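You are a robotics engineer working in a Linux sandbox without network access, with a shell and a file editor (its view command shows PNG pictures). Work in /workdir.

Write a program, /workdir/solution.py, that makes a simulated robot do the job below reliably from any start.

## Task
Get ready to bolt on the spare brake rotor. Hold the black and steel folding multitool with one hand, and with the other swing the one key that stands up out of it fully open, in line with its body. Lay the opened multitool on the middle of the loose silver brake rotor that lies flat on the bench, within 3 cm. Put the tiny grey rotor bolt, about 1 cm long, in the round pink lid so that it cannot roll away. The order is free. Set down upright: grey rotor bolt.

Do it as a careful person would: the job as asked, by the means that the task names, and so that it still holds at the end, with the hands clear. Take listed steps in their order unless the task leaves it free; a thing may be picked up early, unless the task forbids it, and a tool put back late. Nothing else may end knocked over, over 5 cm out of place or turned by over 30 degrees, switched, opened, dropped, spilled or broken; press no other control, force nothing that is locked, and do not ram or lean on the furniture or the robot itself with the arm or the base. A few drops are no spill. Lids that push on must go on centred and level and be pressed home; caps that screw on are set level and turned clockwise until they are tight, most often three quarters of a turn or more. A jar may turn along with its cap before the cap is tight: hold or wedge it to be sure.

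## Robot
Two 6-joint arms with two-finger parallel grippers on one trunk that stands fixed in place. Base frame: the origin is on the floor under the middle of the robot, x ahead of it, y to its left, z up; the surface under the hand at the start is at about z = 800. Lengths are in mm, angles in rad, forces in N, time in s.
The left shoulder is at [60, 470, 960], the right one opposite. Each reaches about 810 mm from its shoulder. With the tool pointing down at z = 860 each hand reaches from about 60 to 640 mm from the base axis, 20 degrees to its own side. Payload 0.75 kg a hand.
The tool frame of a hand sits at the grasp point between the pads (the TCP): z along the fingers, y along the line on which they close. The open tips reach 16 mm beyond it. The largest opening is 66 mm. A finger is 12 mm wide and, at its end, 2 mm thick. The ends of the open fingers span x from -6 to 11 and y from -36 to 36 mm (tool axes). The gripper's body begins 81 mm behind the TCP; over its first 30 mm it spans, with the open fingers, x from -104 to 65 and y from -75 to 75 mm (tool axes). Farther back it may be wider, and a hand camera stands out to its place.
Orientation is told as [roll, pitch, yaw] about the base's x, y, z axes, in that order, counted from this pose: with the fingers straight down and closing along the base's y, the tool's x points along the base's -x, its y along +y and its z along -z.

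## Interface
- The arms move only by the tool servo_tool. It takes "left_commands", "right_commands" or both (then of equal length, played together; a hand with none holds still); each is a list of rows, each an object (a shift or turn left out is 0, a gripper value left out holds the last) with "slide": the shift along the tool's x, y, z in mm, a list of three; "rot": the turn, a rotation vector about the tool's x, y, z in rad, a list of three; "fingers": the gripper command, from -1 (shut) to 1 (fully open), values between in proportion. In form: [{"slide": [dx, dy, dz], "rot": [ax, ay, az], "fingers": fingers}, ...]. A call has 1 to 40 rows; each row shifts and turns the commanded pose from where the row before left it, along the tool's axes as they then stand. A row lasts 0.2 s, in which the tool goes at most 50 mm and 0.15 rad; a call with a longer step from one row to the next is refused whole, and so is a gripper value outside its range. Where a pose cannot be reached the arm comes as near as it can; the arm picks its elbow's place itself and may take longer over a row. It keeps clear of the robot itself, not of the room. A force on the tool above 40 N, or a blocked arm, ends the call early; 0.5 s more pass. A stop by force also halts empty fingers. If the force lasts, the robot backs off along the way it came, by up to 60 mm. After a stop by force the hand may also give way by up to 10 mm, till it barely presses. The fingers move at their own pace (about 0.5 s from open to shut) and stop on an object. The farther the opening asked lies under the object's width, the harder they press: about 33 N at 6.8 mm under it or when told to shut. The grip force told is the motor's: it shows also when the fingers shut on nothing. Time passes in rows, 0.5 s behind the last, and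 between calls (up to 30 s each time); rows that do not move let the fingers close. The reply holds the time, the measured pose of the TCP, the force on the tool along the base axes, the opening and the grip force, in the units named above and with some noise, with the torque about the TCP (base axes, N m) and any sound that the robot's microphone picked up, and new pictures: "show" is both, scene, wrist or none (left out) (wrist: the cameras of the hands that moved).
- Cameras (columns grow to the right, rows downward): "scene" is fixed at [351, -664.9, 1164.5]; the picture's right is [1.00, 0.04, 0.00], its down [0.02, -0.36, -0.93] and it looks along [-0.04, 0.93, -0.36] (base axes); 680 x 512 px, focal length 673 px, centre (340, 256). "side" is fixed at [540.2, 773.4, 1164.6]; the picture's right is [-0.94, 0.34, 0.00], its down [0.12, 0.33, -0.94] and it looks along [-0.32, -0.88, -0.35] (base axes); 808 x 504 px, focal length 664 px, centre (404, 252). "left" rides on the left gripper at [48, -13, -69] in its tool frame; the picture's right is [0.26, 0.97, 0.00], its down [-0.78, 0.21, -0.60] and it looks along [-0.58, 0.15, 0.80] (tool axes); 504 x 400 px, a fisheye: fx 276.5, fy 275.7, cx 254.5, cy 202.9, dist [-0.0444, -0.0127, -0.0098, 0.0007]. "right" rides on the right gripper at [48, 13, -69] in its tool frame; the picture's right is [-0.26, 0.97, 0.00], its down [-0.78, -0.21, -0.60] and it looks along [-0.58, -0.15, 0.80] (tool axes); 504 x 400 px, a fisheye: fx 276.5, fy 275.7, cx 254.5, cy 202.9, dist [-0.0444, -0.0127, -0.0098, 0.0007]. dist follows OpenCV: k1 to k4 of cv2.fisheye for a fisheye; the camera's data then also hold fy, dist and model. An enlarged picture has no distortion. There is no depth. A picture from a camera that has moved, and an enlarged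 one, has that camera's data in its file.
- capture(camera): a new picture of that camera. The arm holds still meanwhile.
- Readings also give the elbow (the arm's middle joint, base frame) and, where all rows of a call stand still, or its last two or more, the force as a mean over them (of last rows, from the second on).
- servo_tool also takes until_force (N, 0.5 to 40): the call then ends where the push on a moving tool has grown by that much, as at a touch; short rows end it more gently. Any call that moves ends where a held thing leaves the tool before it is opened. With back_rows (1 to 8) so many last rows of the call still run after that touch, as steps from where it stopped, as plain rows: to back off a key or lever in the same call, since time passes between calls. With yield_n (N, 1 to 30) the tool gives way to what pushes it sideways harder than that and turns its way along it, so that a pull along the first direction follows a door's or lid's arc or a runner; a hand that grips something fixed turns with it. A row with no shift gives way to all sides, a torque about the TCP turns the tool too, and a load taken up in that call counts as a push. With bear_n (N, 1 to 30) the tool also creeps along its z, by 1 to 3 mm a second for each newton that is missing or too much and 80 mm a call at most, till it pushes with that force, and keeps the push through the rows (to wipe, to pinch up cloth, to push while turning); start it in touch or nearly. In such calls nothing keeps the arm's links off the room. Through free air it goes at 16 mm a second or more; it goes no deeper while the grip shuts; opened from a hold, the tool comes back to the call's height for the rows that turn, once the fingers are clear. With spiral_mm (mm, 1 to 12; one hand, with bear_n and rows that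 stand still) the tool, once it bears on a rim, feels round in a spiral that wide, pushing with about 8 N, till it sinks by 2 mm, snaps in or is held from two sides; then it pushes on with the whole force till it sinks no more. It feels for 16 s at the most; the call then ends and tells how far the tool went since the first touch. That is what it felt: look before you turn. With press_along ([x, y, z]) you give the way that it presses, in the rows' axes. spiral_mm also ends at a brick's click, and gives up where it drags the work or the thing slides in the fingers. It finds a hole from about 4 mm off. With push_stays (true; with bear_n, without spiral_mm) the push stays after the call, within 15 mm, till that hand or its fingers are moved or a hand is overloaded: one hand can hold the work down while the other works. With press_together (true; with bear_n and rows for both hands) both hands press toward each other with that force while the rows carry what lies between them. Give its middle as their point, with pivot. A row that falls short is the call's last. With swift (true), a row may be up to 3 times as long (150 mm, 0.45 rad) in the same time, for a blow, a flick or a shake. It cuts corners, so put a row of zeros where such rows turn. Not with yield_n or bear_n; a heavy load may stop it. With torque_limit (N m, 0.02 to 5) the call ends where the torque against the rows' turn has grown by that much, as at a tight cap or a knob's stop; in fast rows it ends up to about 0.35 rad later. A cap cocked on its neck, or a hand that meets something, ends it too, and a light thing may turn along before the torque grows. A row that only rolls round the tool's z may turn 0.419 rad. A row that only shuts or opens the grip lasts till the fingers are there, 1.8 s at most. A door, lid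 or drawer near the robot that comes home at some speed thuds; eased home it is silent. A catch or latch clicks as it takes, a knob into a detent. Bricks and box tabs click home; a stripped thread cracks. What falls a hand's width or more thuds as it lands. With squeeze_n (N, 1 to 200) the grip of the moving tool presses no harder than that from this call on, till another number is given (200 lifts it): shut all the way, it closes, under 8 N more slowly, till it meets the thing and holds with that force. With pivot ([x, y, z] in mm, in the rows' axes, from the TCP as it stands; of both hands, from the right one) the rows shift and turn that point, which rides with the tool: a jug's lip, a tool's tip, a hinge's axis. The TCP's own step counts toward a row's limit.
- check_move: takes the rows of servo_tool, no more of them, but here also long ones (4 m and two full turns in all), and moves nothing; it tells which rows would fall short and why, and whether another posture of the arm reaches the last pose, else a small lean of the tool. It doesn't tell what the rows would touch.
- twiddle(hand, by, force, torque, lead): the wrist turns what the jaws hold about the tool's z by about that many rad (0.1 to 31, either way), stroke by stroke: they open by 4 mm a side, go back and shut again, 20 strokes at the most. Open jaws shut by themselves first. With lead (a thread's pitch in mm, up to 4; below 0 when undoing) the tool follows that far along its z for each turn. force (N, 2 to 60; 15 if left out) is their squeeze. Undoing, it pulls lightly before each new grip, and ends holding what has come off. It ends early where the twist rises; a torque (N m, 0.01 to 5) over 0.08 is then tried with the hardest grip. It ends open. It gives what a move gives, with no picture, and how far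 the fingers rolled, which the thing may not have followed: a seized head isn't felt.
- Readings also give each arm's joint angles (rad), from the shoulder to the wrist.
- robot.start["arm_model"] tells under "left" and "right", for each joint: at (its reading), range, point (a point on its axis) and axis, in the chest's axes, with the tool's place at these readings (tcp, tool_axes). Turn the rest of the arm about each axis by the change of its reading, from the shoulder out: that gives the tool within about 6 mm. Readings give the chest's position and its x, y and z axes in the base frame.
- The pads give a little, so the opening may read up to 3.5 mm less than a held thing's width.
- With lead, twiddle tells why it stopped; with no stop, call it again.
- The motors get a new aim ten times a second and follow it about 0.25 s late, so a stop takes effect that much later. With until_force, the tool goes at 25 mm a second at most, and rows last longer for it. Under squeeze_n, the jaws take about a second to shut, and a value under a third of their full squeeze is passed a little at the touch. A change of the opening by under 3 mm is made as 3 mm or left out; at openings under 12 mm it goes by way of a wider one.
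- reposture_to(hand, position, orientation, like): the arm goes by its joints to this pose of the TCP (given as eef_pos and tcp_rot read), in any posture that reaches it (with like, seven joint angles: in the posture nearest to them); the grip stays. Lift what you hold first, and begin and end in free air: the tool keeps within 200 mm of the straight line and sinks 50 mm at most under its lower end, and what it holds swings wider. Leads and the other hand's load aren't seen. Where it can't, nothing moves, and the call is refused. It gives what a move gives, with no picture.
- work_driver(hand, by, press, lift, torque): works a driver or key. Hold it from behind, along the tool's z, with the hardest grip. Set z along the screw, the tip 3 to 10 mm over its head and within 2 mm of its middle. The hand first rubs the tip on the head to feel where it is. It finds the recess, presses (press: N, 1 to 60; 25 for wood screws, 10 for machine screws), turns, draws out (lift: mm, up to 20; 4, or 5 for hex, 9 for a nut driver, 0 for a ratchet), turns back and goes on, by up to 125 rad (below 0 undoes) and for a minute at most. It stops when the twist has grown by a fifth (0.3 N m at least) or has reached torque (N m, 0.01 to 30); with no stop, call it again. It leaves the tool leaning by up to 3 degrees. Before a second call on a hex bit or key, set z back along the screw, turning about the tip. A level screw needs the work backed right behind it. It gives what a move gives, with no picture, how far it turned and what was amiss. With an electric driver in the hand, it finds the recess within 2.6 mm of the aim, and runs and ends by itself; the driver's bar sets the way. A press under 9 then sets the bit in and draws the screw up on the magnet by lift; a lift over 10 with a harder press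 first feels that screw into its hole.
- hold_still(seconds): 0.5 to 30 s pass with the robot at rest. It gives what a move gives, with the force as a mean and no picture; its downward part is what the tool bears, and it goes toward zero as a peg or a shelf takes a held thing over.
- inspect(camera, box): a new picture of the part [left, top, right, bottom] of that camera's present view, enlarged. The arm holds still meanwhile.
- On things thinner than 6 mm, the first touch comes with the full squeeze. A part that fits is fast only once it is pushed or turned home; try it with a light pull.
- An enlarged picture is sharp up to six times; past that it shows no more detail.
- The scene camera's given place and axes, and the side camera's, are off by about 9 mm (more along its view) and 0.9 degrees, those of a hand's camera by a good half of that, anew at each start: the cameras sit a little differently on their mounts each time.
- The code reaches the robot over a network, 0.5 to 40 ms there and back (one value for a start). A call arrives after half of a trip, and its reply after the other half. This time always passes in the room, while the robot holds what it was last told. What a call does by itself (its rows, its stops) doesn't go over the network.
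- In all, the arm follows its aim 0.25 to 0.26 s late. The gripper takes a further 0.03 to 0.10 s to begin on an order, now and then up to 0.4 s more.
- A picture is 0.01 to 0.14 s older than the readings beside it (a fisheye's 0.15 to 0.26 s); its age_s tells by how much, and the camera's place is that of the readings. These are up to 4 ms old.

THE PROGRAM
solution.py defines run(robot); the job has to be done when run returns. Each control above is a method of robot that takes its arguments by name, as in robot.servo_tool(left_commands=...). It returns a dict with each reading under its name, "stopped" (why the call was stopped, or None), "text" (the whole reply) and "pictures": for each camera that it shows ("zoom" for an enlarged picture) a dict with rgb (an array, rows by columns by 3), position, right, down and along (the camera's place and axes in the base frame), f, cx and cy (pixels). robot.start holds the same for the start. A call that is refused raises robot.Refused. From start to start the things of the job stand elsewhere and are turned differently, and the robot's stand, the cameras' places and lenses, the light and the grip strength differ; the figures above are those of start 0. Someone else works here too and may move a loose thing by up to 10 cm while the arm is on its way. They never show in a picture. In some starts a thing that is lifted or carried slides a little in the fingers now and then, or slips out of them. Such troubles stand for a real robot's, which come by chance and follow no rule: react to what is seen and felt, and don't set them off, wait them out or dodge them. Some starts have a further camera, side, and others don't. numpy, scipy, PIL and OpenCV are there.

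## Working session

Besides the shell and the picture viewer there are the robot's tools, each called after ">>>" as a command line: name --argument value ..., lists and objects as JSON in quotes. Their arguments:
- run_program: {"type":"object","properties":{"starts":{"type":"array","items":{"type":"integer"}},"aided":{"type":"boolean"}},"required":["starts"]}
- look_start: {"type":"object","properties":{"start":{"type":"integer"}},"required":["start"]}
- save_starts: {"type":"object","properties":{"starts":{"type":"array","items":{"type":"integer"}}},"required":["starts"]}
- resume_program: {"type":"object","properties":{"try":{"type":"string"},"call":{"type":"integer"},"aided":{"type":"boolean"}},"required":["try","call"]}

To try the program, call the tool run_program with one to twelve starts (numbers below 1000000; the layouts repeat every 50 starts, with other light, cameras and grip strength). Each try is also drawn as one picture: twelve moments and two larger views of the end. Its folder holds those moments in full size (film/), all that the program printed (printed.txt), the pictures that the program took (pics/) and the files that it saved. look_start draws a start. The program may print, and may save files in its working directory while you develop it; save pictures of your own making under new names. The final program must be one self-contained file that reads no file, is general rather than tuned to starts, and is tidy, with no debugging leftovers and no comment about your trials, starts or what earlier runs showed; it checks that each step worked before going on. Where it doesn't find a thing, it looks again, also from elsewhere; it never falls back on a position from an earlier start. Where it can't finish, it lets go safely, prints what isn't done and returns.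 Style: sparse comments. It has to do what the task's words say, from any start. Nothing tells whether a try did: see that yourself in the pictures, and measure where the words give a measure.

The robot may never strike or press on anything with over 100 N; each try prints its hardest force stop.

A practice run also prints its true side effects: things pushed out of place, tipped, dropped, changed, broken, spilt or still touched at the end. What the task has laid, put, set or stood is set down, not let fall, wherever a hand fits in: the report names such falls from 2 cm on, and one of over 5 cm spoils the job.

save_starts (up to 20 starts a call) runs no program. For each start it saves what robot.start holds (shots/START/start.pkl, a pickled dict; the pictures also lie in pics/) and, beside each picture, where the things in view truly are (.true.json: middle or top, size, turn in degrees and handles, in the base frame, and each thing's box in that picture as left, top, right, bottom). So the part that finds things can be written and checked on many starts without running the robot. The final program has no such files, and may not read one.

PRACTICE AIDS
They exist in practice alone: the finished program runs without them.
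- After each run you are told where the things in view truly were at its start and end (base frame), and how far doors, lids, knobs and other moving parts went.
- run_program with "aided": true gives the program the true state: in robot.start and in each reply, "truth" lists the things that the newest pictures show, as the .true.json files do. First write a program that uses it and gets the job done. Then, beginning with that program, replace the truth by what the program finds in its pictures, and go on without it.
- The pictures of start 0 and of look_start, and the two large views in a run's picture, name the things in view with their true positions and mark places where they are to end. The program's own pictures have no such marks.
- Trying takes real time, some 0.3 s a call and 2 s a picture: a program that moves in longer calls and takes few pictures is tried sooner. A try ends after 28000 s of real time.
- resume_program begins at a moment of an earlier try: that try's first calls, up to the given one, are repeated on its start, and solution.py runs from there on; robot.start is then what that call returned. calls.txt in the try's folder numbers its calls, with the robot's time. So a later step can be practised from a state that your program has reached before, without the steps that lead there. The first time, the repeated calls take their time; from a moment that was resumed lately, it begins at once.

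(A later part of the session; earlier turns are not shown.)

>>> run_program --starts '[5,21,29,24,32,47,4,9,10,11,12,16]' --aided true

```text
start 5: the program ran to its end; ended at 436 s after 289 calls; force stops 0; side effects: none; picture: runs/027_start5/film.png
truly, at the start (base frame, mm): folding multitool middle [565.0, 18.0, 807.0], turned -90.0 degrees; star key middle [573.0, -8.0, 821.0], turned to 70.0 degrees (shut 0.0, open 180.0); slotted brake rotor middle [487.0, 255.0, 801.0], turned 93.0 degrees; spare bolt middle [455.0, -227.0, 805.0], turned -68.0 degrees; pink lid top [395.0, -47.0, 802.0], turned 174.0 degrees; pink tub lid middle [395.0, -47.0, 806.0], turned 174.0 degrees; four millimetre key middle [557.0, 33.0, 807.0], turned to -0.0 degrees (shut 0.0, open 180.0); five millimetre key middle [568.0, 31.0, 807.0], turned to -0.0 degrees (shut 0.0, open 180.0); thinnest hex key middle [578.0, 40.0, 807.0], turned to -0.0 degrees (shut 0.0, open 180.0); three millimetre key middle [552.0, -1.0, 807.0], turned to -0.0 degrees (shut 0.0, open 180.0); cross-head key middle [562.0, 0.0, 807.0], turned to -0.0 degrees (shut 0.0, open 180.0)
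truly, at the end (base frame, mm): folding multitool middle [488.0, 260.0, 809.0], turned -88.0 degrees; star key middle [498.0, 214.0, 809.0], turned to 180.0 degrees (shut 0.0, open 180.0); slotted brake rotor middle [487.0, 255.0, 801.0], turned 93.0 degrees; spare bolt middle [383.0, -63.0, 807.0], turned -49.0 degrees; pink lid top [394.0, -48.0, 802.0], turned 174.0 degrees; four millimetre key middle [479.0, 275.0, 809.0], turned to -0.0 degrees (shut 0.0, open 180.0); five millimetre key middle [490.0, 272.0, 809.0], turned to -0.0 degrees (shut 0.0, open 180.0); thinnest hex key middle [501.0, 282.0, 809.0], turned to -0.0 degrees (shut 0.0, open 180.0); three millimetre key middle [475.0, 240.0, 809.0], turned to -0.0 degrees (shut 0.0, open 180.0); cross-head key middle [486.0, 242.0, 809.0], turned to -0.0 degrees (shut 0.0, open 180.0); pink tub lid middle [394.0, -48.0, 806.0], turned 174.0 degrees; pink rag middle [674.0, -424.0, 816.0], its own corners [[675.0, -273.0, 803.0], [653.0, -524.0, 803.0], [656.0, -567.0, 806.0], [787.0, -358.0, 808.0]], 38% lying open; green star driver middle [430.0, 829.0, 806.0], turned -90.0 degrees
truly, parts that move: star key turns from 0 (shut) to 180 (open) degrees: 70 at the start, 70 to 180 on the way, 180 at the end; four millimetre key turns from 0 (shut) to 180 (open) degrees: -0 at the start, -0 to -0 on the way, -0 at the end; five millimetre key turns from 0 (shut) to 180 (open) degrees: -0 at the start, -0 to -0 on the way, -0 at the end; thinnest hex key turns from 0 (shut) to 180 (open) degrees: -0 at the start, -0 to -0 on the way, -0 at the end; three millimetre key turns from 0 (shut) to 180 (open) degrees: -0 at the start, -0 to -0 on the way, -0 at the end; cross-head key turns from 0 (shut) to 180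 (open) degrees: -0 at the start, -0 to -0 on the way, -0 at the end; pliers handle turns from 0 (shut) to 32 (open) degrees: 0 at the start, 0 to 0 on the way, 0 at the end

start 21: the program ran to its end; ended at 346 s after 238 calls; force stops 0; side effects: none; picture: runs/027_start21/film.png
truly, at the start (base frame, mm): folding multitool middle [569.0, 2.0, 807.0], turned -90.0 degrees; star key middle [577.0, -24.0, 821.0], turned to 70.0 degrees (shut 0.0, open 180.0); slotted brake rotor middle [377.0, 136.0, 801.0], turned 105.0 degrees; spare bolt middle [404.0, -262.0, 805.0], turned -160.0 degrees; pink lid top [391.0, -100.0, 802.0], turned -33.0 degrees; pink tub lid middle [391.0, -100.0, 806.0], turned -33.0 degrees; four millimetre key middle [561.0, 17.0, 807.0], turned to -0.0 degrees (shut 0.0, open 180.0); five millimetre key middle [572.0, 15.0, 807.0], turned to -0.0 degrees (shut 0.0, open 180.0); three millimetre key middle [556.0, -17.0, 807.0], turned to -0.0 degrees (shut 0.0, open 180.0); thinnest hex key middle [582.0, 24.0, 807.0], turned to -0.0 degrees (shut 0.0, open 180.0); cross-head key middle [566.0, -16.0, 807.0], turned to -0.0 degrees (shut 0.0, open 180.0)
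truly, at the end (base frame, mm): folding multitool middle [380.0, 141.0, 809.0], turned -94.0 degrees; star key middle [385.0, 95.0, 809.0], turned to 180.0 degrees (shut 0.0, open 180.0); slotted brake rotor middle [377.0, 136.0, 801.0], turned 105.0 degrees; spare bolt middle [378.0, -116.0, 807.0], turned -143.0 degrees; pink lid top [392.0, -99.0, 802.0], turned -33.0 degrees; four millimetre key middle [373.0, 157.0, 809.0], turned to -0.0 degrees (shut 0.0, open 180.0); thinnest hex key middle [395.0, 162.0, 809.0], turned to -0.0 degrees (shut 0.0, open 180.0); five millimetre key middle [384.0, 154.0, 809.0], turned to -0.0 degrees (shut 0.0, open 180.0); three millimetre key middle [365.0, 123.0, 809.0], turned to -0.0 degrees (shut 0.0, open 180.0); cross-head key middle [376.0, 124.0, 809.0], turned to -0.0 degrees (shut 0.0, open 180.0); pink tub lid middle [392.0, -99.0, 806.0], turned -33.0 degrees; green star driver middle [430.0, 779.0, 806.0], turned -90.0 degrees
truly, parts that move: star key turns from 0 (shut) to 180 (open) degrees: 70 at the start, 70 to 180 on the way, 180 at the end; four millimetre key turns from 0 (shut) to 180 (open) degrees: -0 at the start, -0 to -0 on the way, -0 at the end; five millimetre key turns from 0 (shut) to 180 (open) degrees: -0 at the start, -0 to -0 on the way, -0 at the end; three millimetre key turns from 0 (shut) to 180 (open) degrees: -0 at the start, -0 to -0 on the way, -0 at the end; thinnest hex key turns from 0 (shut) to 180 (open) degrees: -0 at the start, -0 to -0 on the way, -0 at the end; cross-head key turns from 0 (shut) to 180 (open) degrees: -0 at the start, -0 to -0 on the way, -0 at the end; pliers handle turns from 0 (shut) to 32 (open) degrees: 0 at the start, 0 to 0 on the way, 0 at the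 end

start 29: the program ran to its end; ended at 752 s after 463 calls; force stops 0; side effects: none; picture: runs/027_start29/film.png
truly, at the start (base frame, mm): folding multitool middle [563.0, -10.0, 807.0], turned -90.0 degrees; star key middle [571.0, -36.0, 821.0], turned to 70.0 degrees (shut 0.0, open 180.0); slotted brake rotor middle [401.0, 286.0, 801.0], turned -25.0 degrees; spare bolt middle [433.0, -269.0, 805.0], turned -91.0 degrees; pink lid top [378.0, -46.0, 802.0], turned 148.0 degrees; pink tub lid middle [378.0, -46.0, 806.0], turned 148.0 degrees; three millimetre key middle [549.0, -29.0, 807.0], turned to -0.0 degrees (shut 0.0, open 180.0); cross-head key middle [560.0, -28.0, 807.0], turned to -0.0 degrees (shut 0.0, open 180.0); four millimetre key middle [555.0, 5.0, 807.0], turned to -0.0 degrees (shut 0.0, open 180.0); five millimetre key middle [566.0, 2.0, 807.0], turned to -0.0 degrees (shut 0.0, open 180.0); thinnest hex key middle [577.0, 11.0, 807.0], turned to -0.0 degrees (shut 0.0, open 180.0); pink rag middle [674.0, -424.0, 816.0], its own corners [[675.0, -274.0, 803.0], [653.0, -524.0, 803.0], [655.0, -567.0, 806.0], [787.0, -359.0, 808.0]], 38% lying open
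truly, at the end (base frame, mm): folding multitool middle [402.0, 294.0, 809.0], turned -88.0 degrees; star key middle [411.0, 248.0, 809.0], turned to 179.7 degrees (shut 0.0, open 180.0); slotted brake rotor middle [401.0, 286.0, 801.0], turned -25.0 degrees; spare bolt middle [367.0, -64.0, 807.0], turned -67.0 degrees; pink lid top [378.0, -46.0, 802.0], turned 148.0 degrees; three millimetre key middle [389.0, 274.0, 809.0], turned to -0.0 degrees (shut 0.0, open 180.0); cross-head key middle [400.0, 276.0, 809.0], turned to -0.0 degrees (shut 0.0, open 180.0); four millimetre key middle [393.0, 309.0, 809.0], turned to -0.0 degrees (shut 0.0, open 180.0); five millimetre key middle [404.0, 306.0, 809.0], turned to -0.0 degrees (shut 0.0, open 180.0); thinnest hex key middle [414.0, 316.0, 809.0], turned to -0.0 degrees (shut 0.0, open 180.0); pink tub lid middle [378.0, -46.0, 806.0], turned 148.0 degrees; pink rag middle [674.0, -424.0, 816.0], its own corners [[675.0, -274.0, 803.0], [653.0, -524.0, 803.0], [655.0, -567.0, 806.0], [787.0, -359.0, 808.0]], 38% lying open
truly, parts that move: star key turns from 0 (shut) to 180 (open) degrees: 70 at the start, 70 to 180 on the way, 179.7 at the end; three millimetre key turns from 0 (shut) to 180 (open) degrees: -0 at the start, -0 to -0 on the way, -0 at the end; cross-head key turns from 0 (shut) to 180 (open) degrees: -0 at the start, -0 to -0 on the way, -0 at the end; four millimetre key turns from 0 (shut) to 180 (open) degrees: -0 at the start, -0 to -0 on the way, -0 at the end; five millimetre key turns from 0 (shut) to 180 (open) degrees: -0 at the start, -0 to -0 on the way, -0 at the end; thinnest hex key turns from 0 (shut) to 180 (open) degrees: -0 at the start, -0 to -0 on the way, -0 at the end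; pliers handle turns from 0 (shut) to 32 (open) degrees: 0 at the start, 0 to 0 on the way, 0 at the end
gave up

start 24: the program ran to its end; ended at 327 s after 221 calls; force stops 0; side effects: none; picture: runs/027_start24/film.png
truly, at the start (base frame, mm): folding multitool middle [531.0, 43.0, 807.0], turned -90.0 degrees; star key middle [539.0, 17.0, 821.0], turned to 70.0 degrees (shut 0.0, open 180.0); slotted brake rotor middle [431.0, 194.0, 801.0], turned 142.0 degrees; spare bolt middle [415.0, -281.0, 805.0], turned 124.0 degrees; pink lid top [355.0, -53.0, 802.0], turned 80.0 degrees; pink tub lid middle [355.0, -53.0, 806.0], turned 80.0 degrees; three millimetre key middle [518.0, 24.0, 807.0], turned to -0.0 degrees (shut 0.0, open 180.0); cross-head key middle [528.0, 25.0, 807.0], turned to -0.0 degrees (shut 0.0, open 180.0); four millimetre key middle [523.0, 58.0, 807.0], turned to -0.0 degrees (shut 0.0, open 180.0); five millimetre key middle [534.0, 56.0, 807.0], turned to -0.0 degrees (shut 0.0, open 180.0); thinnest hex key middle [544.0, 65.0, 807.0], turned to -0.0 degrees (shut 0.0, open 180.0)
truly, at the end (base frame, mm): folding multitool middle [432.0, 203.0, 809.0], turned -87.0 degrees; star key middle [442.0, 157.0, 809.0], turned to 180.0 degrees (shut 0.0, open 180.0); slotted brake rotor middle [431.0, 194.0, 801.0], turned 142.0 degrees; spare bolt middle [344.0, -69.0, 807.0], turned 151.0 degrees; pink lid top [355.0, -53.0, 802.0], turned 80.0 degrees; four millimetre key middle [423.0, 218.0, 809.0], turned to -0.0 degrees (shut 0.0, open 180.0); thinnest hex key middle [445.0, 225.0, 809.0], turned to -0.0 degrees (shut 0.0, open 180.0); five millimetre key middle [434.0, 215.0, 809.0],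 turned to -0.0 degrees (shut 0.0, open 180.0); three millimetre key middle [419.0, 183.0, 809.0], turned to -0.0 degrees (shut 0.0, open 180.0); cross-head key middle [430.0, 185.0, 809.0], turned to -0.0 degrees (shut 0.0, open 180.0); pink rag middle [624.0, -424.0, 816.0], its own corners [[625.0, -273.0, 803.0], [603.0, -524.0, 803.0], [606.0, -567.0, 806.0], [737.0, -358.0, 808.0]], 38% lying open; pink tub lid middle [355.0, -53.0, 806.0], turned 80.0 degrees; green star driver middle [380.0, 829.0, 806.0], turned -90.0 degrees
truly, parts that move: star key turns from 0 (shut) to 180 (open) degrees: 70 at the start, 70 to 180 on the way, 180 at the end; three millimetre key turns from 0 (shut) to 180 (open) degrees: -0 at the start, -0 to -0 on the way, -0 at the end; cross-head key turns from 0 (shut) to 180 (open) degrees: -0 at the start, -0 to -0 on the way, -0 at the end; four millimetre key turns from 0 (shut) to 180 (open) degrees: -0 at the start, -0 to -0 on the way, -0 at the end; five millimetre key turns from 0 (shut) to 180 (open) degrees: -0 at the start, -0 to -0 on the way, -0 at the end; thinnest hex key turns from 0 (shut) to 180 (open) degrees: -0 at the start, -0 to -0 on the way, -0 at the end; pliers handle turns from 0 (shut) to 32 (open) degrees: 0 at the start, 0 to 0 on the way, 0 at the end; mountain bike axle turns from 0 (shut) to 360 (open) degrees: -0 at the start, -0 to -0 on the way, -0 at the end

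start 32: the program ran to its end; ended at 338 s after 223 calls; force stops 0; side effects: none; picture: runs/027_start32/film.png
truly, at the start (base frame, mm): folding multitool middle [527.0, 50.0, 807.0], turned -90.0 degrees; star key middle [535.0, 24.0, 821.0], turned to 70.0 degrees (shut 0.0, open 180.0); slotted brake rotor middle [377.0, 326.0, 801.0], turned -80.0 degrees; spare bolt middle [335.0, -198.0, 805.0], turned 173.0 degrees; pink lid top [347.0, 14.0, 802.0], turned -173.0 degrees; pink tub lid middle [347.0, 14.0, 806.0], turned -173.0 degrees; three millimetre key middle [514.0, 31.0, 807.0], turned to -0.0 degrees (shut 0.0, open 180.0); cross-head key middle [524.0, 32.0, 807.0], turned to -0.0 degrees (shut 0.0, open 180.0); four millimetre key middle [519.0, 65.0, 807.0], turned to -0.0 degrees (shut 0.0, open 180.0); five millimetre key middle [530.0, 63.0, 807.0], turned to -0.0 degrees (shut 0.0, open 180.0); thinnest hex key middle [540.0, 72.0, 807.0], turned to -0.0 degrees (shut 0.0, open 180.0)
truly, at the end (base frame, mm): folding multitool middle [378.0, 333.0, 809.0], turned -93.0 degrees; star key middle [384.0, 287.0, 809.0], turned to 180.0 degrees (shut 0.0, open 180.0); slotted brake rotor middle [377.0, 326.0, 801.0], turned -80.0 degrees; spare bolt middle [336.0, -3.0, 807.0], turned -128.0 degrees; pink lid top [347.0, 14.0, 802.0], turned -173.0 degrees; four millimetre key middle [371.0, 349.0, 809.0], turned to -0.0 degrees (shut 0.0, open 180.0); five millimetre key middle [381.0, 345.0, 809.0], turned to -0.0 degrees (shut 0.0, open 180.0); three millimetre key middle [364.0, 314.0, 809.0], turned to -0.0 degrees (shut 0.0, open 180.0); thinnest hex key middle [393.0, 354.0, 809.0], turned to -0.0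 degrees (shut 0.0, open 180.0); cross-head key middle [374.0, 315.0, 809.0], turned to -0.0 degrees (shut 0.0, open 180.0); pink rag middle [624.0, -374.0, 816.0], its own corners [[625.0, -223.0, 803.0], [603.0, -474.0, 803.0], [606.0, -517.0, 806.0], [737.0, -308.0, 808.0]], 38% lying open; grey shop towel middle [379.0, -750.0, 806.0], its own corners [[238.0, -599.0, 805.0], [252.0, -896.0, 803.0], [507.0, -900.0, 807.0], [518.0, -603.0, 803.0]], 89% lying open
truly, parts that move: star key turns from 0 (shut) to 180 (open) degrees: 70 at the start, 70 to 180 on the way, 180 at the end; three millimetre key turns from 0 (shut) to 180 (open) degrees: -0 at the start, -0 to -0 on the way, -0 at the end; cross-head key turns from 0 (shut) to 180 (open) degrees: -0 at the start, -0 to -0 on the way, -0 at the end; four millimetre key turns from 0 (shut) to 180 (open) degrees: -0 at the start, -0 to -0 on the way, -0 at the end; five millimetre key turns from 0 (shut) to 180 (open) degrees: -0 at the start, -0 to -0 on the way, -0 at the end; thinnest hex key turns from 0 (shut) to 180 (open) degrees: -0 at the start, -0 to -0 on the way, -0 at the end; pliers handle turns from 0 (shut) to 32 (open) degrees: 0 at the start, 0 to 0 on the way, 0 at the end; mountain bike axle turns from 0 (shut) to 360 (open) degrees: -0 at the start, -0 to -0 on the way, -0 at the end

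start 47: the program ran to its end; ended at 349 s after 227 calls; force stops 0; side effects: none; picture: runs/027_start47/film.png
truly, at the start (base frame, mm): folding multitool middle [483.0, 128.0, 807.0], turned -90.0 degrees; star key middle [491.0, 102.0, 821.0], turned to 70.0 degrees (shut 0.0, open 180.0); slotted brake rotor middle [325.0, 176.0, 801.0], turned 19.0 degrees; spare bolt middle [508.0, -198.0, 805.0], turned 152.0 degrees; pink lid top [304.0, -139.0, 802.0], turned -88.0 degrees; pink tub lid middle [304.0, -139.0, 806.0], turned -88.0 degrees; four millimetre key middle [475.0, 143.0, 807.0], turned to -0.0 degrees (shut 0.0, open 180.0); five millimetre key middle [486.0, 141.0, 807.0], turned to -0.0 degrees (shut 0.0, open 180.0); thinnest hex key middle [497.0, 150.0, 807.0], turned to -0.0 degrees (shut 0.0, open 180.0); three millimetre key middle [470.0, 109.0, 807.0], turned to -0.0 degrees (shut 0.0, open 180.0); cross-head key middle [480.0, 110.0, 807.0], turned to -0.0 degrees (shut 0.0, open 180.0)
truly, at the end (base frame, mm): folding multitool middle [327.0, 183.0, 809.0], turned -97.0 degrees; star key middle [330.0, 137.0, 809.0], turned to 180.0 degrees (shut 0.0, open 180.0); slotted brake rotor middle [325.0, 176.0, 801.0], turned 19.0 degrees; spare bolt middle [292.0, -155.0, 807.0], turned 173.0 degrees; pink lid top [305.0, -138.0, 802.0], turned -88.0 degrees; four millimetre key middle [321.0, 199.0, 809.0], turned to -0.0 degrees (shut 0.0, open 180.0); thinnest hex key middle [343.0, 203.0, 809.0], turned to -0.0 degrees (shut 0.0, open 180.0); five millimetre key middle [331.0, 195.0, 809.0], turned to -0.0 degrees (shut 0.0, open 180.0); three millimetre key middle [312.0, 165.0, 809.0], turned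 to -0.0 degrees (shut 0.0, open 180.0); cross-head key middle [323.0, 166.0, 809.0], turned to -0.0 degrees (shut 0.0, open 180.0); pink tub lid middle [305.0, -138.0, 806.0], turned -88.0 degrees; pink rag middle [624.0, -424.0, 816.0], its own corners [[625.0, -274.0, 803.0], [603.0, -524.0, 803.0], [605.0, -567.0, 806.0], [737.0, -359.0, 808.0]], 38% lying open; green star driver middle [380.0, 829.0, 806.0], turned -90.0 degrees
truly, parts that move: star key turns from 0 (shut) to 180 (open) degrees: 70 at the start, 70 to 180 on the way, 180 at the end; four millimetre key turns from 0 (shut) to 180 (open) degrees: -0 at the start, -0 to -0 on the way, -0 at the end; five millimetre key turns from 0 (shut) to 180 (open) degrees: -0 at the start, -0 to -0 on the way, -0 at the end; thinnest hex key turns from 0 (shut) to 180 (open) degrees: -0 at the start, -0 to -0 on the way, -0 at the end; three millimetre key turns from 0 (shut) to 180 (open) degrees: -0 at the start, -0 to -0 on the way, -0 at the end; cross-head key turns from 0 (shut) to 180 (open) degrees: -0 at the start, -0 to -0 on the way, -0 at the end; pliers handle turns from 0 (shut) to 32 (open) degrees: 0 at the start, 0 to 0 on the way, 0 at the end

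start 4: the program ran to its end; ended at 343 s after 220 calls; force stops 0; side effects: none; picture: runs/027_start4/film.png
truly, at the start (base frame, mm): folding multitool middle [501.0, 53.0, 807.0], turned -90.0 degrees; star key middle [509.0, 27.0, 821.0], turned to 70.0 degrees (shut 0.0, open 180.0); slotted brake rotor middle [389.0, 299.0, 801.0], turned 148.0 degrees; spare bolt middle [507.0, -63.0, 805.0], turned -177.0 degrees; pink lid top [301.0, -39.0, 802.0], turned 178.0 degrees; pink tub lid middle [301.0, -39.0, 806.0], turned 178.0 degrees; four millimetre key middle [493.0, 68.0, 807.0], turned to -0.0 degrees (shut 0.0, open 180.0); five millimetre key middle [504.0, 65.0, 807.0], turned to -0.0 degrees (shut 0.0, open 180.0); three millimetre key middle [488.0, 34.0, 807.0], turned to -0.0 degrees (shut 0.0, open 180.0); thinnest hex key middle [515.0, 75.0, 807.0], turned to -0.0 degrees (shut 0.0, open 180.0); cross-head key middle [498.0, 35.0, 807.0], turned to -0.0 degrees (shut 0.0, open 180.0)
truly, at the end (base frame, mm): folding multitool middle [390.0, 307.0, 809.0], turned -88.0 degrees; star key middle [399.0, 261.0, 809.0], turned to 180.0 degrees (shut 0.0, open 180.0); slotted brake rotor middle [389.0, 299.0, 801.0], turned 148.0 degrees; spare bolt middle [294.0, -61.0, 807.0], turned 156.0 degrees; pink lid top [301.0, -39.0, 802.0], turned 178.0 degrees; four millimetre key middle [381.0, 322.0, 809.0], turned to -0.0 degrees (shut 0.0, open 180.0); five millimetre key middle [392.0, 319.0, 809.0], turned to -0.0 degrees (shut 0.0, open 180.0); thinnest hex key middle [403.0, 329.0, 809.0], turned to -0.0 degrees (shut 0.0, open 180.0); three millimetre key middle [377.0, 287.0, 809.0], turned to -0.0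 degrees (shut 0.0, open 180.0); cross-head key middle [388.0, 289.0, 809.0], turned to -0.0 degrees (shut 0.0, open 180.0); pink rag middle [624.0, -424.0, 816.0], its own corners [[625.0, -274.0, 803.0], [603.0, -524.0, 803.0], [605.0, -567.0, 806.0], [737.0, -359.0, 808.0]], 38% lying open; pink tub lid middle [301.0, -39.0, 806.0], turned 178.0 degrees; green star driver middle [380.0, 829.0, 806.0], turned -90.0 degrees
truly, parts that move: star key turns from 0 (shut) to 180 (open) degrees: 70 at the start, 70 to 180 on the way, 180 at the end; four millimetre key turns from 0 (shut) to 180 (open) degrees: -0 at the start, -0 to -0 on the way, -0 at the end; five millimetre key turns from 0 (shut) to 180 (open) degrees: -0 at the start, -0 to -0 on the way, -0 at the end; three millimetre key turns from 0 (shut) to 180 (open) degrees: -0 at the start, -0 to -0 on the way, -0 at the end; thinnest hex key turns from 0 (shut) to 180 (open) degrees: -0 at the start, -0 to -0 on the way, -0 at the end; cross-head key turns from 0 (shut) to 180 (open) degrees: -0 at the start, -0 to -0 on the way, -0 at the end; pliers handle turns from 0 (shut) to 32 (open) degrees: 0 at the start, 0 to 0 on the way, 0 at the end

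start 9: the program ran to its end; ended at 278 s after 193 calls; force stops 0; side effects: none; picture: runs/027_start9/film.png
truly, at the start (base frame, mm): folding multitool middle [509.0, -59.0, 807.0], turned -90.0 degrees; star key middle [517.0, -85.0, 821.0], turned to 70.0 degrees (shut 0.0, open 180.0); slotted brake rotor middle [478.0, 161.0, 801.0], turned 30.0 degrees; spare bolt middle [481.0, -333.0, 805.0], turned 112.0 degrees; pink lid top [330.0, -208.0, 802.0], turned 110.0 degrees; pink tub lid middle [330.0, -208.0, 806.0], turned 110.0 degrees; pink rag middle [624.0, -424.0, 816.0], its own corners [[625.0, -274.0, 803.0], [603.0, -524.0, 803.0], [605.0, -567.0, 806.0], [737.0, -359.0, 808.0]], 38% lying open; four millimetre key middle [501.0, -44.0, 807.0], turned to -0.0 degrees (shut 0.0, open 180.0); three millimetre key middle [495.0, -78.0, 807.0], turned to -0.0 degrees (shut 0.0, open 180.0); five millimetre key middle [512.0, -47.0, 807.0], turned to -0.0 degrees (shut 0.0, open 180.0); cross-head key middle [506.0, -77.0, 807.0], turned to -0.0 degrees (shut 0.0, open 180.0); thinnest hex key middle [522.0, -38.0, 807.0], turned to -0.0 degrees (shut 0.0, open 180.0); combination pliers middle [761.0, -357.0, 805.0], turned -173.0 degrees; pliers handle middle [757.0, -375.0, 805.0], turned to 0.0 degrees (shut 0.0, open 32.0); chalk stub middle [683.0, -555.0, 805.0], turned -78.0 degrees; headset top cap middle [762.0, -445.0, 803.0], turned -90.0 degrees
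truly, at the end (base frame, mm): folding multitool middle [480.0, 163.0, 809.0], turned -95.0 degrees; star key middle [484.0, 117.0, 809.0], turned to 180.0 degrees (shut 0.0, open 180.0); slotted brake rotor middle [478.0, 161.0, 801.0], turned 30.0 degrees; spare bolt middle [314.0, -224.0, 807.0], turned 138.0 degrees; pink lid top [330.0, -208.0, 802.0], turned 110.0 degrees; pink tub lid middle [330.0, -208.0, 806.0], turned 110.0 degrees; four millimetre key middle [474.0, 179.0, 809.0], turned to -0.0 degrees (shut 0.0, open 180.0); five millimetre key middle [484.0, 175.0, 809.0], turned to -0.0 degrees (shut 0.0, open 180.0); thinnest hex key middle [496.0, 183.0, 809.0], turned to -0.0 degrees (shut 0.0, open 180.0); three millimetre key middle [465.0, 145.0, 809.0], turned to -0.0 degrees (shut 0.0, open 180.0); cross-head key middle [476.0, 146.0, 809.0], turned to -0.0 degrees (shut 0.0, open 180.0); pink rag middle [624.0, -424.0, 816.0], its own corners [[625.0, -274.0, 803.0], [603.0, -524.0, 803.0], [605.0, -567.0, 806.0], [737.0, -359.0, 808.0]], 38% lying open; green star driver middle [380.0, 829.0, 806.0], turned -90.0 degrees; grey shop towel middle [379.0, -800.0, 806.0], its own corners [[238.0, -649.0, 805.0], [252.0, -946.0, 803.0], [507.0, -951.0, 807.0], [518.0, -653.0, 803.0]], 89% lying open
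truly, parts that move: star key turns from 0 (shut) to 180 (open) degrees: 70 at the start, 70 to 180 on the way, 180 at the end; four millimetre key turns from 0 (shut) to 180 (open) degrees: -0 at the start, -0 to -0 on the way, -0 at the end; three millimetre key turns from 0 (shut) to 180 (open) degrees: -0 at the start, -0 to -0 on the way, -0 at the end; five millimetre key turns from 0 (shut) to 180 (open) degrees: -0 at the start, -0 to -0 on the way, -0 at the end; cross-head key turns from 0 (shut) to 180 (open) degrees: -0 at the start, -0 to -0 on the way, -0 at the end; thinnest hex key turns from 0 (shut) to 180 (open) degrees: -0 at the start, -0 to -0 on the way, -0 at the end; pliers handle turns from 0 (shut) to 32 (open) degrees: 0 at the start, 0 to 0 on the way, 0 at the end

start 10: the program ran to its end; ended at 333 s after 221 calls; force stops 0; side effects: none; picture: runs/027_start10/film.png
truly, at the start (base frame, mm): folding multitool middle [481.0, -94.0, 807.0], turned -90.0 degrees; star key middle [489.0, -120.0, 821.0], turned to 70.0 degrees (shut 0.0, open 180.0); slotted brake rotor middle [487.0, 210.0, 801.0], turned -132.0 degrees; spare bolt middle [429.0, -254.0, 805.0], turned -153.0 degrees; pink lid top [311.0, -140.0, 802.0], turned 0.0 degrees; four millimetre key middle [473.0, -79.0, 807.0], turned to -0.0 degrees (shut 0.0, open 180.0); pink tub lid middle [311.0, -140.0, 806.0], turned 0.0 degrees; five millimetre key middle [484.0, -81.0, 807.0], turned to -0.0 degrees (shut 0.0, open 180.0); thinnest hex key middle [494.0, -72.0, 807.0], turned to -0.0 degrees (shut 0.0, open 180.0); three millimetre key middle [467.0, -113.0, 807.0], turned to -0.0 degrees (shut 0.0, open 180.0); cross-head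 key middle [478.0, -112.0, 807.0], turned to -0.0 degrees (shut 0.0, open 180.0); pink rag middle [624.0, -424.0, 816.0], its own corners [[625.0, -274.0, 803.0], [603.0, -524.0, 803.0], [605.0, -567.0, 806.0], [737.0, -359.0, 808.0]], 38% lying open; combination pliers middle [761.0, -357.0, 805.0], turned -173.0 degrees; pliers handle middle [757.0, -375.0, 805.0], turned to 0.0 degrees (shut 0.0, open 32.0)
truly, at the end (base frame, mm): folding multitool middle [488.0, 218.0, 809.0], turned -91.0 degrees; star key middle [496.0, 172.0, 809.0], turned to 180.0 degrees (shut 0.0, open 180.0); slotted brake rotor middle [487.0, 210.0, 801.0], turned -132.0 degrees; spare bolt middle [300.0, -157.0, 807.0], turned -130.0 degrees; pink lid top [311.0, -141.0, 802.0], turned 0.0 degrees; four millimetre key middle [480.0, 234.0, 809.0], turned to -0.0 degrees (shut 0.0, open 180.0); five millimetre key middle [491.0, 231.0, 809.0], turned to -0.0 degrees (shut 0.0, open 180.0); thinnest hex key middle [502.0, 240.0, 809.0], turned to -0.0 degrees (shut 0.0, open 180.0); three millimetre key middle [475.0, 199.0, 809.0], turned to -0.0 degrees (shut 0.0, open 180.0); pink tub lid middle [311.0, -141.0, 806.0], turned 0.0 degrees; cross-head key middle [485.0, 201.0, 809.0], turned to -0.0 degrees (shut 0.0, open 180.0); pink rag middle [624.0, -424.0, 816.0], its own corners [[625.0, -274.0, 803.0], [603.0, -524.0, 803.0], [605.0, -567.0, 806.0], [737.0, -359.0, 808.0]], 38% lying open; green star driver middle [380.0, 829.0, 806.0], turned -90.0 degrees
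truly, parts that move: star key turns from 0 (shut) to 180 (open) degrees: 70 at the start, 70 to 180 on the way, 180 at the end; four millimetre key turns from 0 (shut) to 180 (open) degrees: -0 at the start, -0 to -0 on the way, -0 at the end; five millimetre key turns from 0 (shut) to 180 (open) degrees: -0 at the start, -0 to -0 on the way, -0 at the end; thinnest hex key turns from 0 (shut) to 180 (open) degrees: -0 at the start, -0 to -0 on the way, -0 at the end; three millimetre key turns from 0 (shut) to 180 (open) degrees: -0 at the start, -0 to -0 on the way, -0 at the end; cross-head key turns from 0 (shut) to 180 (open) degrees: -0 at the start, -0 to -0 on the way, -0 at the end; pliers handle turns from 0 (shut) to 32 (open) degrees: 0 at the start, 0 to 0 on the way, 0 at the end

start 11: the program ran to its end; ended at 281 s after 191 calls; force stops 0; side effects: none; picture: runs/027_start11/film.png
truly, at the start (base frame, mm): folding multitool middle [485.0, 63.0, 807.0], turned -90.0 degrees; star key middle [493.0, 37.0, 821.0], turned to 70.0 degrees (shut 0.0, open 180.0); slotted brake rotor middle [433.0, 236.0, 801.0], turned -57.0 degrees; spare bolt middle [401.0, -266.0, 805.0], turned -179.0 degrees; pink lid top [337.0, -58.0, 802.0], turned 100.0 degrees; pink tub lid middle [337.0, -58.0, 806.0], turned 100.0 degrees; four millimetre key middle [477.0, 78.0, 807.0], turned to -0.0 degrees (shut 0.0, open 180.0); five millimetre key middle [488.0, 76.0, 807.0], turned to -0.0 degrees (shut 0.0, open 180.0); three millimetre key middle [472.0, 44.0, 807.0], turned to -0.0 degrees (shut 0.0, open 180.0); thinnest hex key middle [499.0, 85.0, 807.0], turned to -0.0 degrees (shut 0.0, open 180.0); cross-head key middle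 [482.0, 45.0, 807.0], turned to -0.0 degrees (shut 0.0, open 180.0)
truly, at the end (base frame, mm): folding multitool middle [434.0, 244.0, 809.0], turned -92.0 degrees; star key middle [441.0, 198.0, 809.0], turned to 180.0 degrees (shut 0.0, open 180.0); slotted brake rotor middle [433.0, 236.0, 801.0], turned -57.0 degrees; spare bolt middle [326.0, -75.0, 807.0], turned -154.0 degrees; pink lid top [337.0, -58.0, 802.0], turned 100.0 degrees; four millimetre key middle [427.0, 259.0, 809.0], turned to -0.0 degrees (shut 0.0, open 180.0); five millimetre key middle [437.0, 256.0, 809.0], turned to -0.0 degrees (shut 0.0, open 180.0); thinnest hex key middle [449.0, 265.0, 809.0], turned to -0.0 degrees (shut 0.0, open 180.0); three millimetre key middle [420.0, 225.0, 809.0], turned to -0.0 degrees (shut 0.0, open 180.0); cross-head key middle [431.0, 226.0, 809.0], turned to -0.0 degrees (shut 0.0, open 180.0); pink rag middle [624.0, -424.0, 816.0], its own corners [[625.0, -274.0, 803.0], [603.0, -524.0, 803.0], [605.0, -567.0, 806.0], [737.0, -359.0, 808.0]], 38% lying open; pink tub lid middle [337.0, -58.0, 806.0], turned 100.0 degrees; green star driver middle [380.0, 829.0, 806.0], turned -90.0 degrees; grey shop towel middle [379.0, -800.0, 806.0], its own corners [[238.0, -649.0, 805.0], [252.0, -946.0, 803.0], [507.0, -951.0, 807.0], [518.0, -653.0, 803.0]], 89% lying open
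truly, parts that move: star key turns from 0 (shut) to 180 (open) degrees: 70 at the start, 70 to 180 on the way, 180 at the end; four millimetre key turns from 0 (shut) to 180 (open) degrees: -0 at the start, -0 to -0 on the way, -0 at the end; five millimetre key turns from 0 (shut) to 180 (open) degrees: -0 at the start, -0 to -0 on the way, -0 at the end; three millimetre key turns from 0 (shut) to 180 (open) degrees: -0 at the start, -0 to -0 on the way, -0 at the end; thinnest hex key turns from 0 (shut) to 180 (open) degrees: -0 at the start, -0 to -0 on the way, -0 at the end; cross-head key turns from 0 (shut) to 180 (open) degrees: -0 at the start, -0 to -0 on the way, -0 at the end; pliers handle turns from 0 (shut) to 32 (open) degrees: 0 at the start, 0 to 0 on the way, 0 at the end

start 12: the program ran to its end; ended at 280 s after 189 calls; force stops 0; side effects: none; picture: runs/027_start12/film.png
truly, at the start (base frame, mm): folding multitool middle [514.0, 9.0, 807.0], turned -90.0 degrees; star key middle [522.0, -17.0, 821.0], turned to 70.0 degrees (shut 0.0, open 180.0); slotted brake rotor middle [348.0, 145.0, 801.0], turned -65.0 degrees; spare bolt middle [401.0, -251.0, 805.0], turned 7.0 degrees; pink lid top [322.0, -107.0, 802.0], turned -78.0 degrees; pink tub lid middle [322.0, -107.0, 806.0], turned -78.0 degrees; three millimetre key middle [500.0, -10.0, 807.0], turned to -0.0 degrees (shut 0.0, open 180.0); cross-head key middle [511.0, -9.0, 807.0], turned to -0.0 degrees (shut 0.0, open 180.0); four millimetre key middle [506.0, 24.0, 807.0], turned to -0.0 degrees (shut 0.0, open 180.0); five millimetre key middle [517.0, 21.0, 807.0], turned to -0.0 degrees (shut 0.0, open 180.0); thinnest hex key middle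 [528.0, 30.0, 807.0], turned to -0.0 degrees (shut 0.0, open 180.0); pink rag middle [624.0, -424.0, 816.0], its own corners [[625.0, -274.0, 803.0], [603.0, -524.0, 803.0], [605.0, -567.0, 806.0], [737.0, -359.0, 808.0]], 38% lying open
truly, at the end (base frame, mm): folding multitool middle [351.0, 152.0, 809.0], turned -100.0 degrees; star key middle [350.0, 105.0, 809.0], turned to 180.0 degrees (shut 0.0, open 180.0); slotted brake rotor middle [348.0, 145.0, 801.0], turned -65.0 degrees; spare bolt middle [311.0, -123.0, 807.0], turned 29.0 degrees; pink lid top [322.0, -107.0, 802.0], turned -78.0 degrees; four millimetre key middle [345.0, 168.0, 809.0], turned to -0.0 degrees (shut 0.0, open 180.0); thinnest hex key middle [368.0, 170.0, 809.0], turned to -0.0 degrees (shut 0.0, open 180.0); five millimetre key middle [355.0, 164.0, 809.0], turned to -0.0 degrees (shut 0.0, open 180.0); three millimetre key middle [334.0, 135.0, 809.0], turned to -0.0 degrees (shut 0.0, open 180.0); cross-head key middle [345.0, 135.0, 809.0], turned to -0.0 degrees (shut 0.0, open 180.0); pink tub lid middle [322.0, -107.0, 806.0], turned -78.0 degrees; pink rag middle [624.0, -424.0, 816.0], its own corners [[625.0, -274.0, 803.0], [603.0, -524.0, 803.0], [605.0, -567.0, 806.0], [737.0, -359.0, 808.0]], 38% lying open; green star driver middle [380.0, 829.0, 806.0], turned -90.0 degrees
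truly, parts that move: star key turns from 0 (shut) to 180 (open) degrees: 70 at the start, 70 to 180 on the way, 180 at the end; three millimetre key turns from 0 (shut) to 180 (open) degrees: -0 at the start, -0 to -0 on the way, -0 at the end; cross-head key turns from 0 (shut) to 180 (open) degrees: -0 at the start, -0 to -0 on the way, -0 at the end; four millimetre key turns from 0 (shut) to 180 (open) degrees: -0 at the start, -0 to -0 on the way, -0 at the end; five millimetre key turns from 0 (shut) to 180 (open) degrees: -0 at the start, -0 to -0 on the way, -0 at the end; thinnest hex key turns from 0 (shut) to 180 (open) degrees: -0 at the start, -0 to -0 on the way, -0 at the end; pliers handle turns from 0 (shut) to 32 (open) degrees: 0 at the start, 0 to 0 on the way, 0 at the end; mountain bike axle turns from 0 (shut) to 360 (open) degrees: -0 at the start, -0 to -0 on the way, -0 at the end

start 16: the program ran to its end; ended at 374 s after 254 calls; force stops 0; side effects: none; picture: runs/027_start16/film.png
truly, at the start (base frame, mm): folding multitool middle [523.0, -97.0, 807.0], turned -90.0 degrees; star key middle [531.0, -123.0, 821.0], turned to 70.0 degrees (shut 0.0, open 180.0); slotted brake rotor middle [497.0, 223.0, 801.0], turned -158.0 degrees; spare bolt middle [473.0, -141.0, 805.0], turned -119.0 degrees; pink lid top [320.0, -89.0, 802.0], turned 101.0 degrees; pink tub lid middle [320.0, -89.0, 806.0], turned 101.0 degrees; four millimetre key middle [515.0, -82.0, 807.0], turned to -0.0 degrees (shut 0.0, open 180.0); five millimetre key middle [526.0, -85.0, 807.0], turned to -0.0 degrees (shut 0.0, open 180.0); thinnest hex key middle [536.0, -76.0, 807.0], turned to -0.0 degrees (shut 0.0, open 180.0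); three millimetre key middle [509.0, -116.0, 807.0], turned to -0.0 degrees (shut 0.0, open 180.0); cross-head key middle [520.0, -115.0, 807.0], turned to -0.0 degrees (shut 0.0, open 180.0)
truly, at the end (base frame, mm): folding multitool middle [498.0, 229.0, 809.0], turned -88.0 degrees; star key middle [507.0, 183.0, 809.0], turned to 180.0 degrees (shut 0.0, open 180.0); slotted brake rotor middle [497.0, 223.0, 801.0], turned -158.0 degrees; spare bolt middle [309.0, -104.0, 807.0], turned -89.0 degrees; pink lid top [320.0, -88.0, 802.0], turned 101.0 degrees; four millimetre key middle [490.0, 244.0, 809.0], turned to -0.0 degrees (shut 0.0, open 180.0); five millimetre key middle [500.0, 242.0, 809.0], turned to -0.0 degrees (shut 0.0, open 180.0); thinnest hex key middle [511.0, 251.0, 809.0], turned to -0.0 degrees (shut 0.0, open 180.0); three millimetre key middle [485.0, 209.0, 809.0], turned to -0.0 degrees (shut 0.0, open 180.0); cross-head key middle [496.0, 211.0, 809.0], turned to -0.0 degrees (shut 0.0, open 180.0); pink tub lid middle [320.0, -88.0, 806.0], turned 101.0 degrees; pink rag middle [624.0, -424.0, 816.0], its own corners [[625.0, -274.0, 803.0], [603.0, -524.0, 803.0], [605.0, -567.0, 806.0], [737.0, -359.0, 808.0]], 38% lying open; green star driver middle [380.0, 829.0, 806.0], turned -90.0 degrees
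truly, parts that move: star key turns from 0 (shut) to 180 (open) degrees: 70 at the start, 70 to 180 on the way, 180 at the end; four millimetre key turns from 0 (shut) to 180 (open) degrees: -0 at the start, -0 to -0 on the way, -0 at the end; five millimetre key turns from 0 (shut) to 180 (open) degrees: -0 at the start, -0 to -0 on the way, -0 at the end; thinnest hex key turns from 0 (shut) to 180 (open) degrees: -0 at the start, -0 to -0 on the way, -0 at the end; three millimetre key turns from 0 (shut) to 180 (open) degrees: -0 at the start, -0 to -0 on the way, -0 at the end; cross-head key turns from 0 (shut) to 180 (open) degrees: -0 at the start, -0 to -0 on the way, -0 at the end; pliers handle turns from 0 (shut) to 32 (open) degrees: 0 at the start, 0 to 0 on the way, 0 at the end
```

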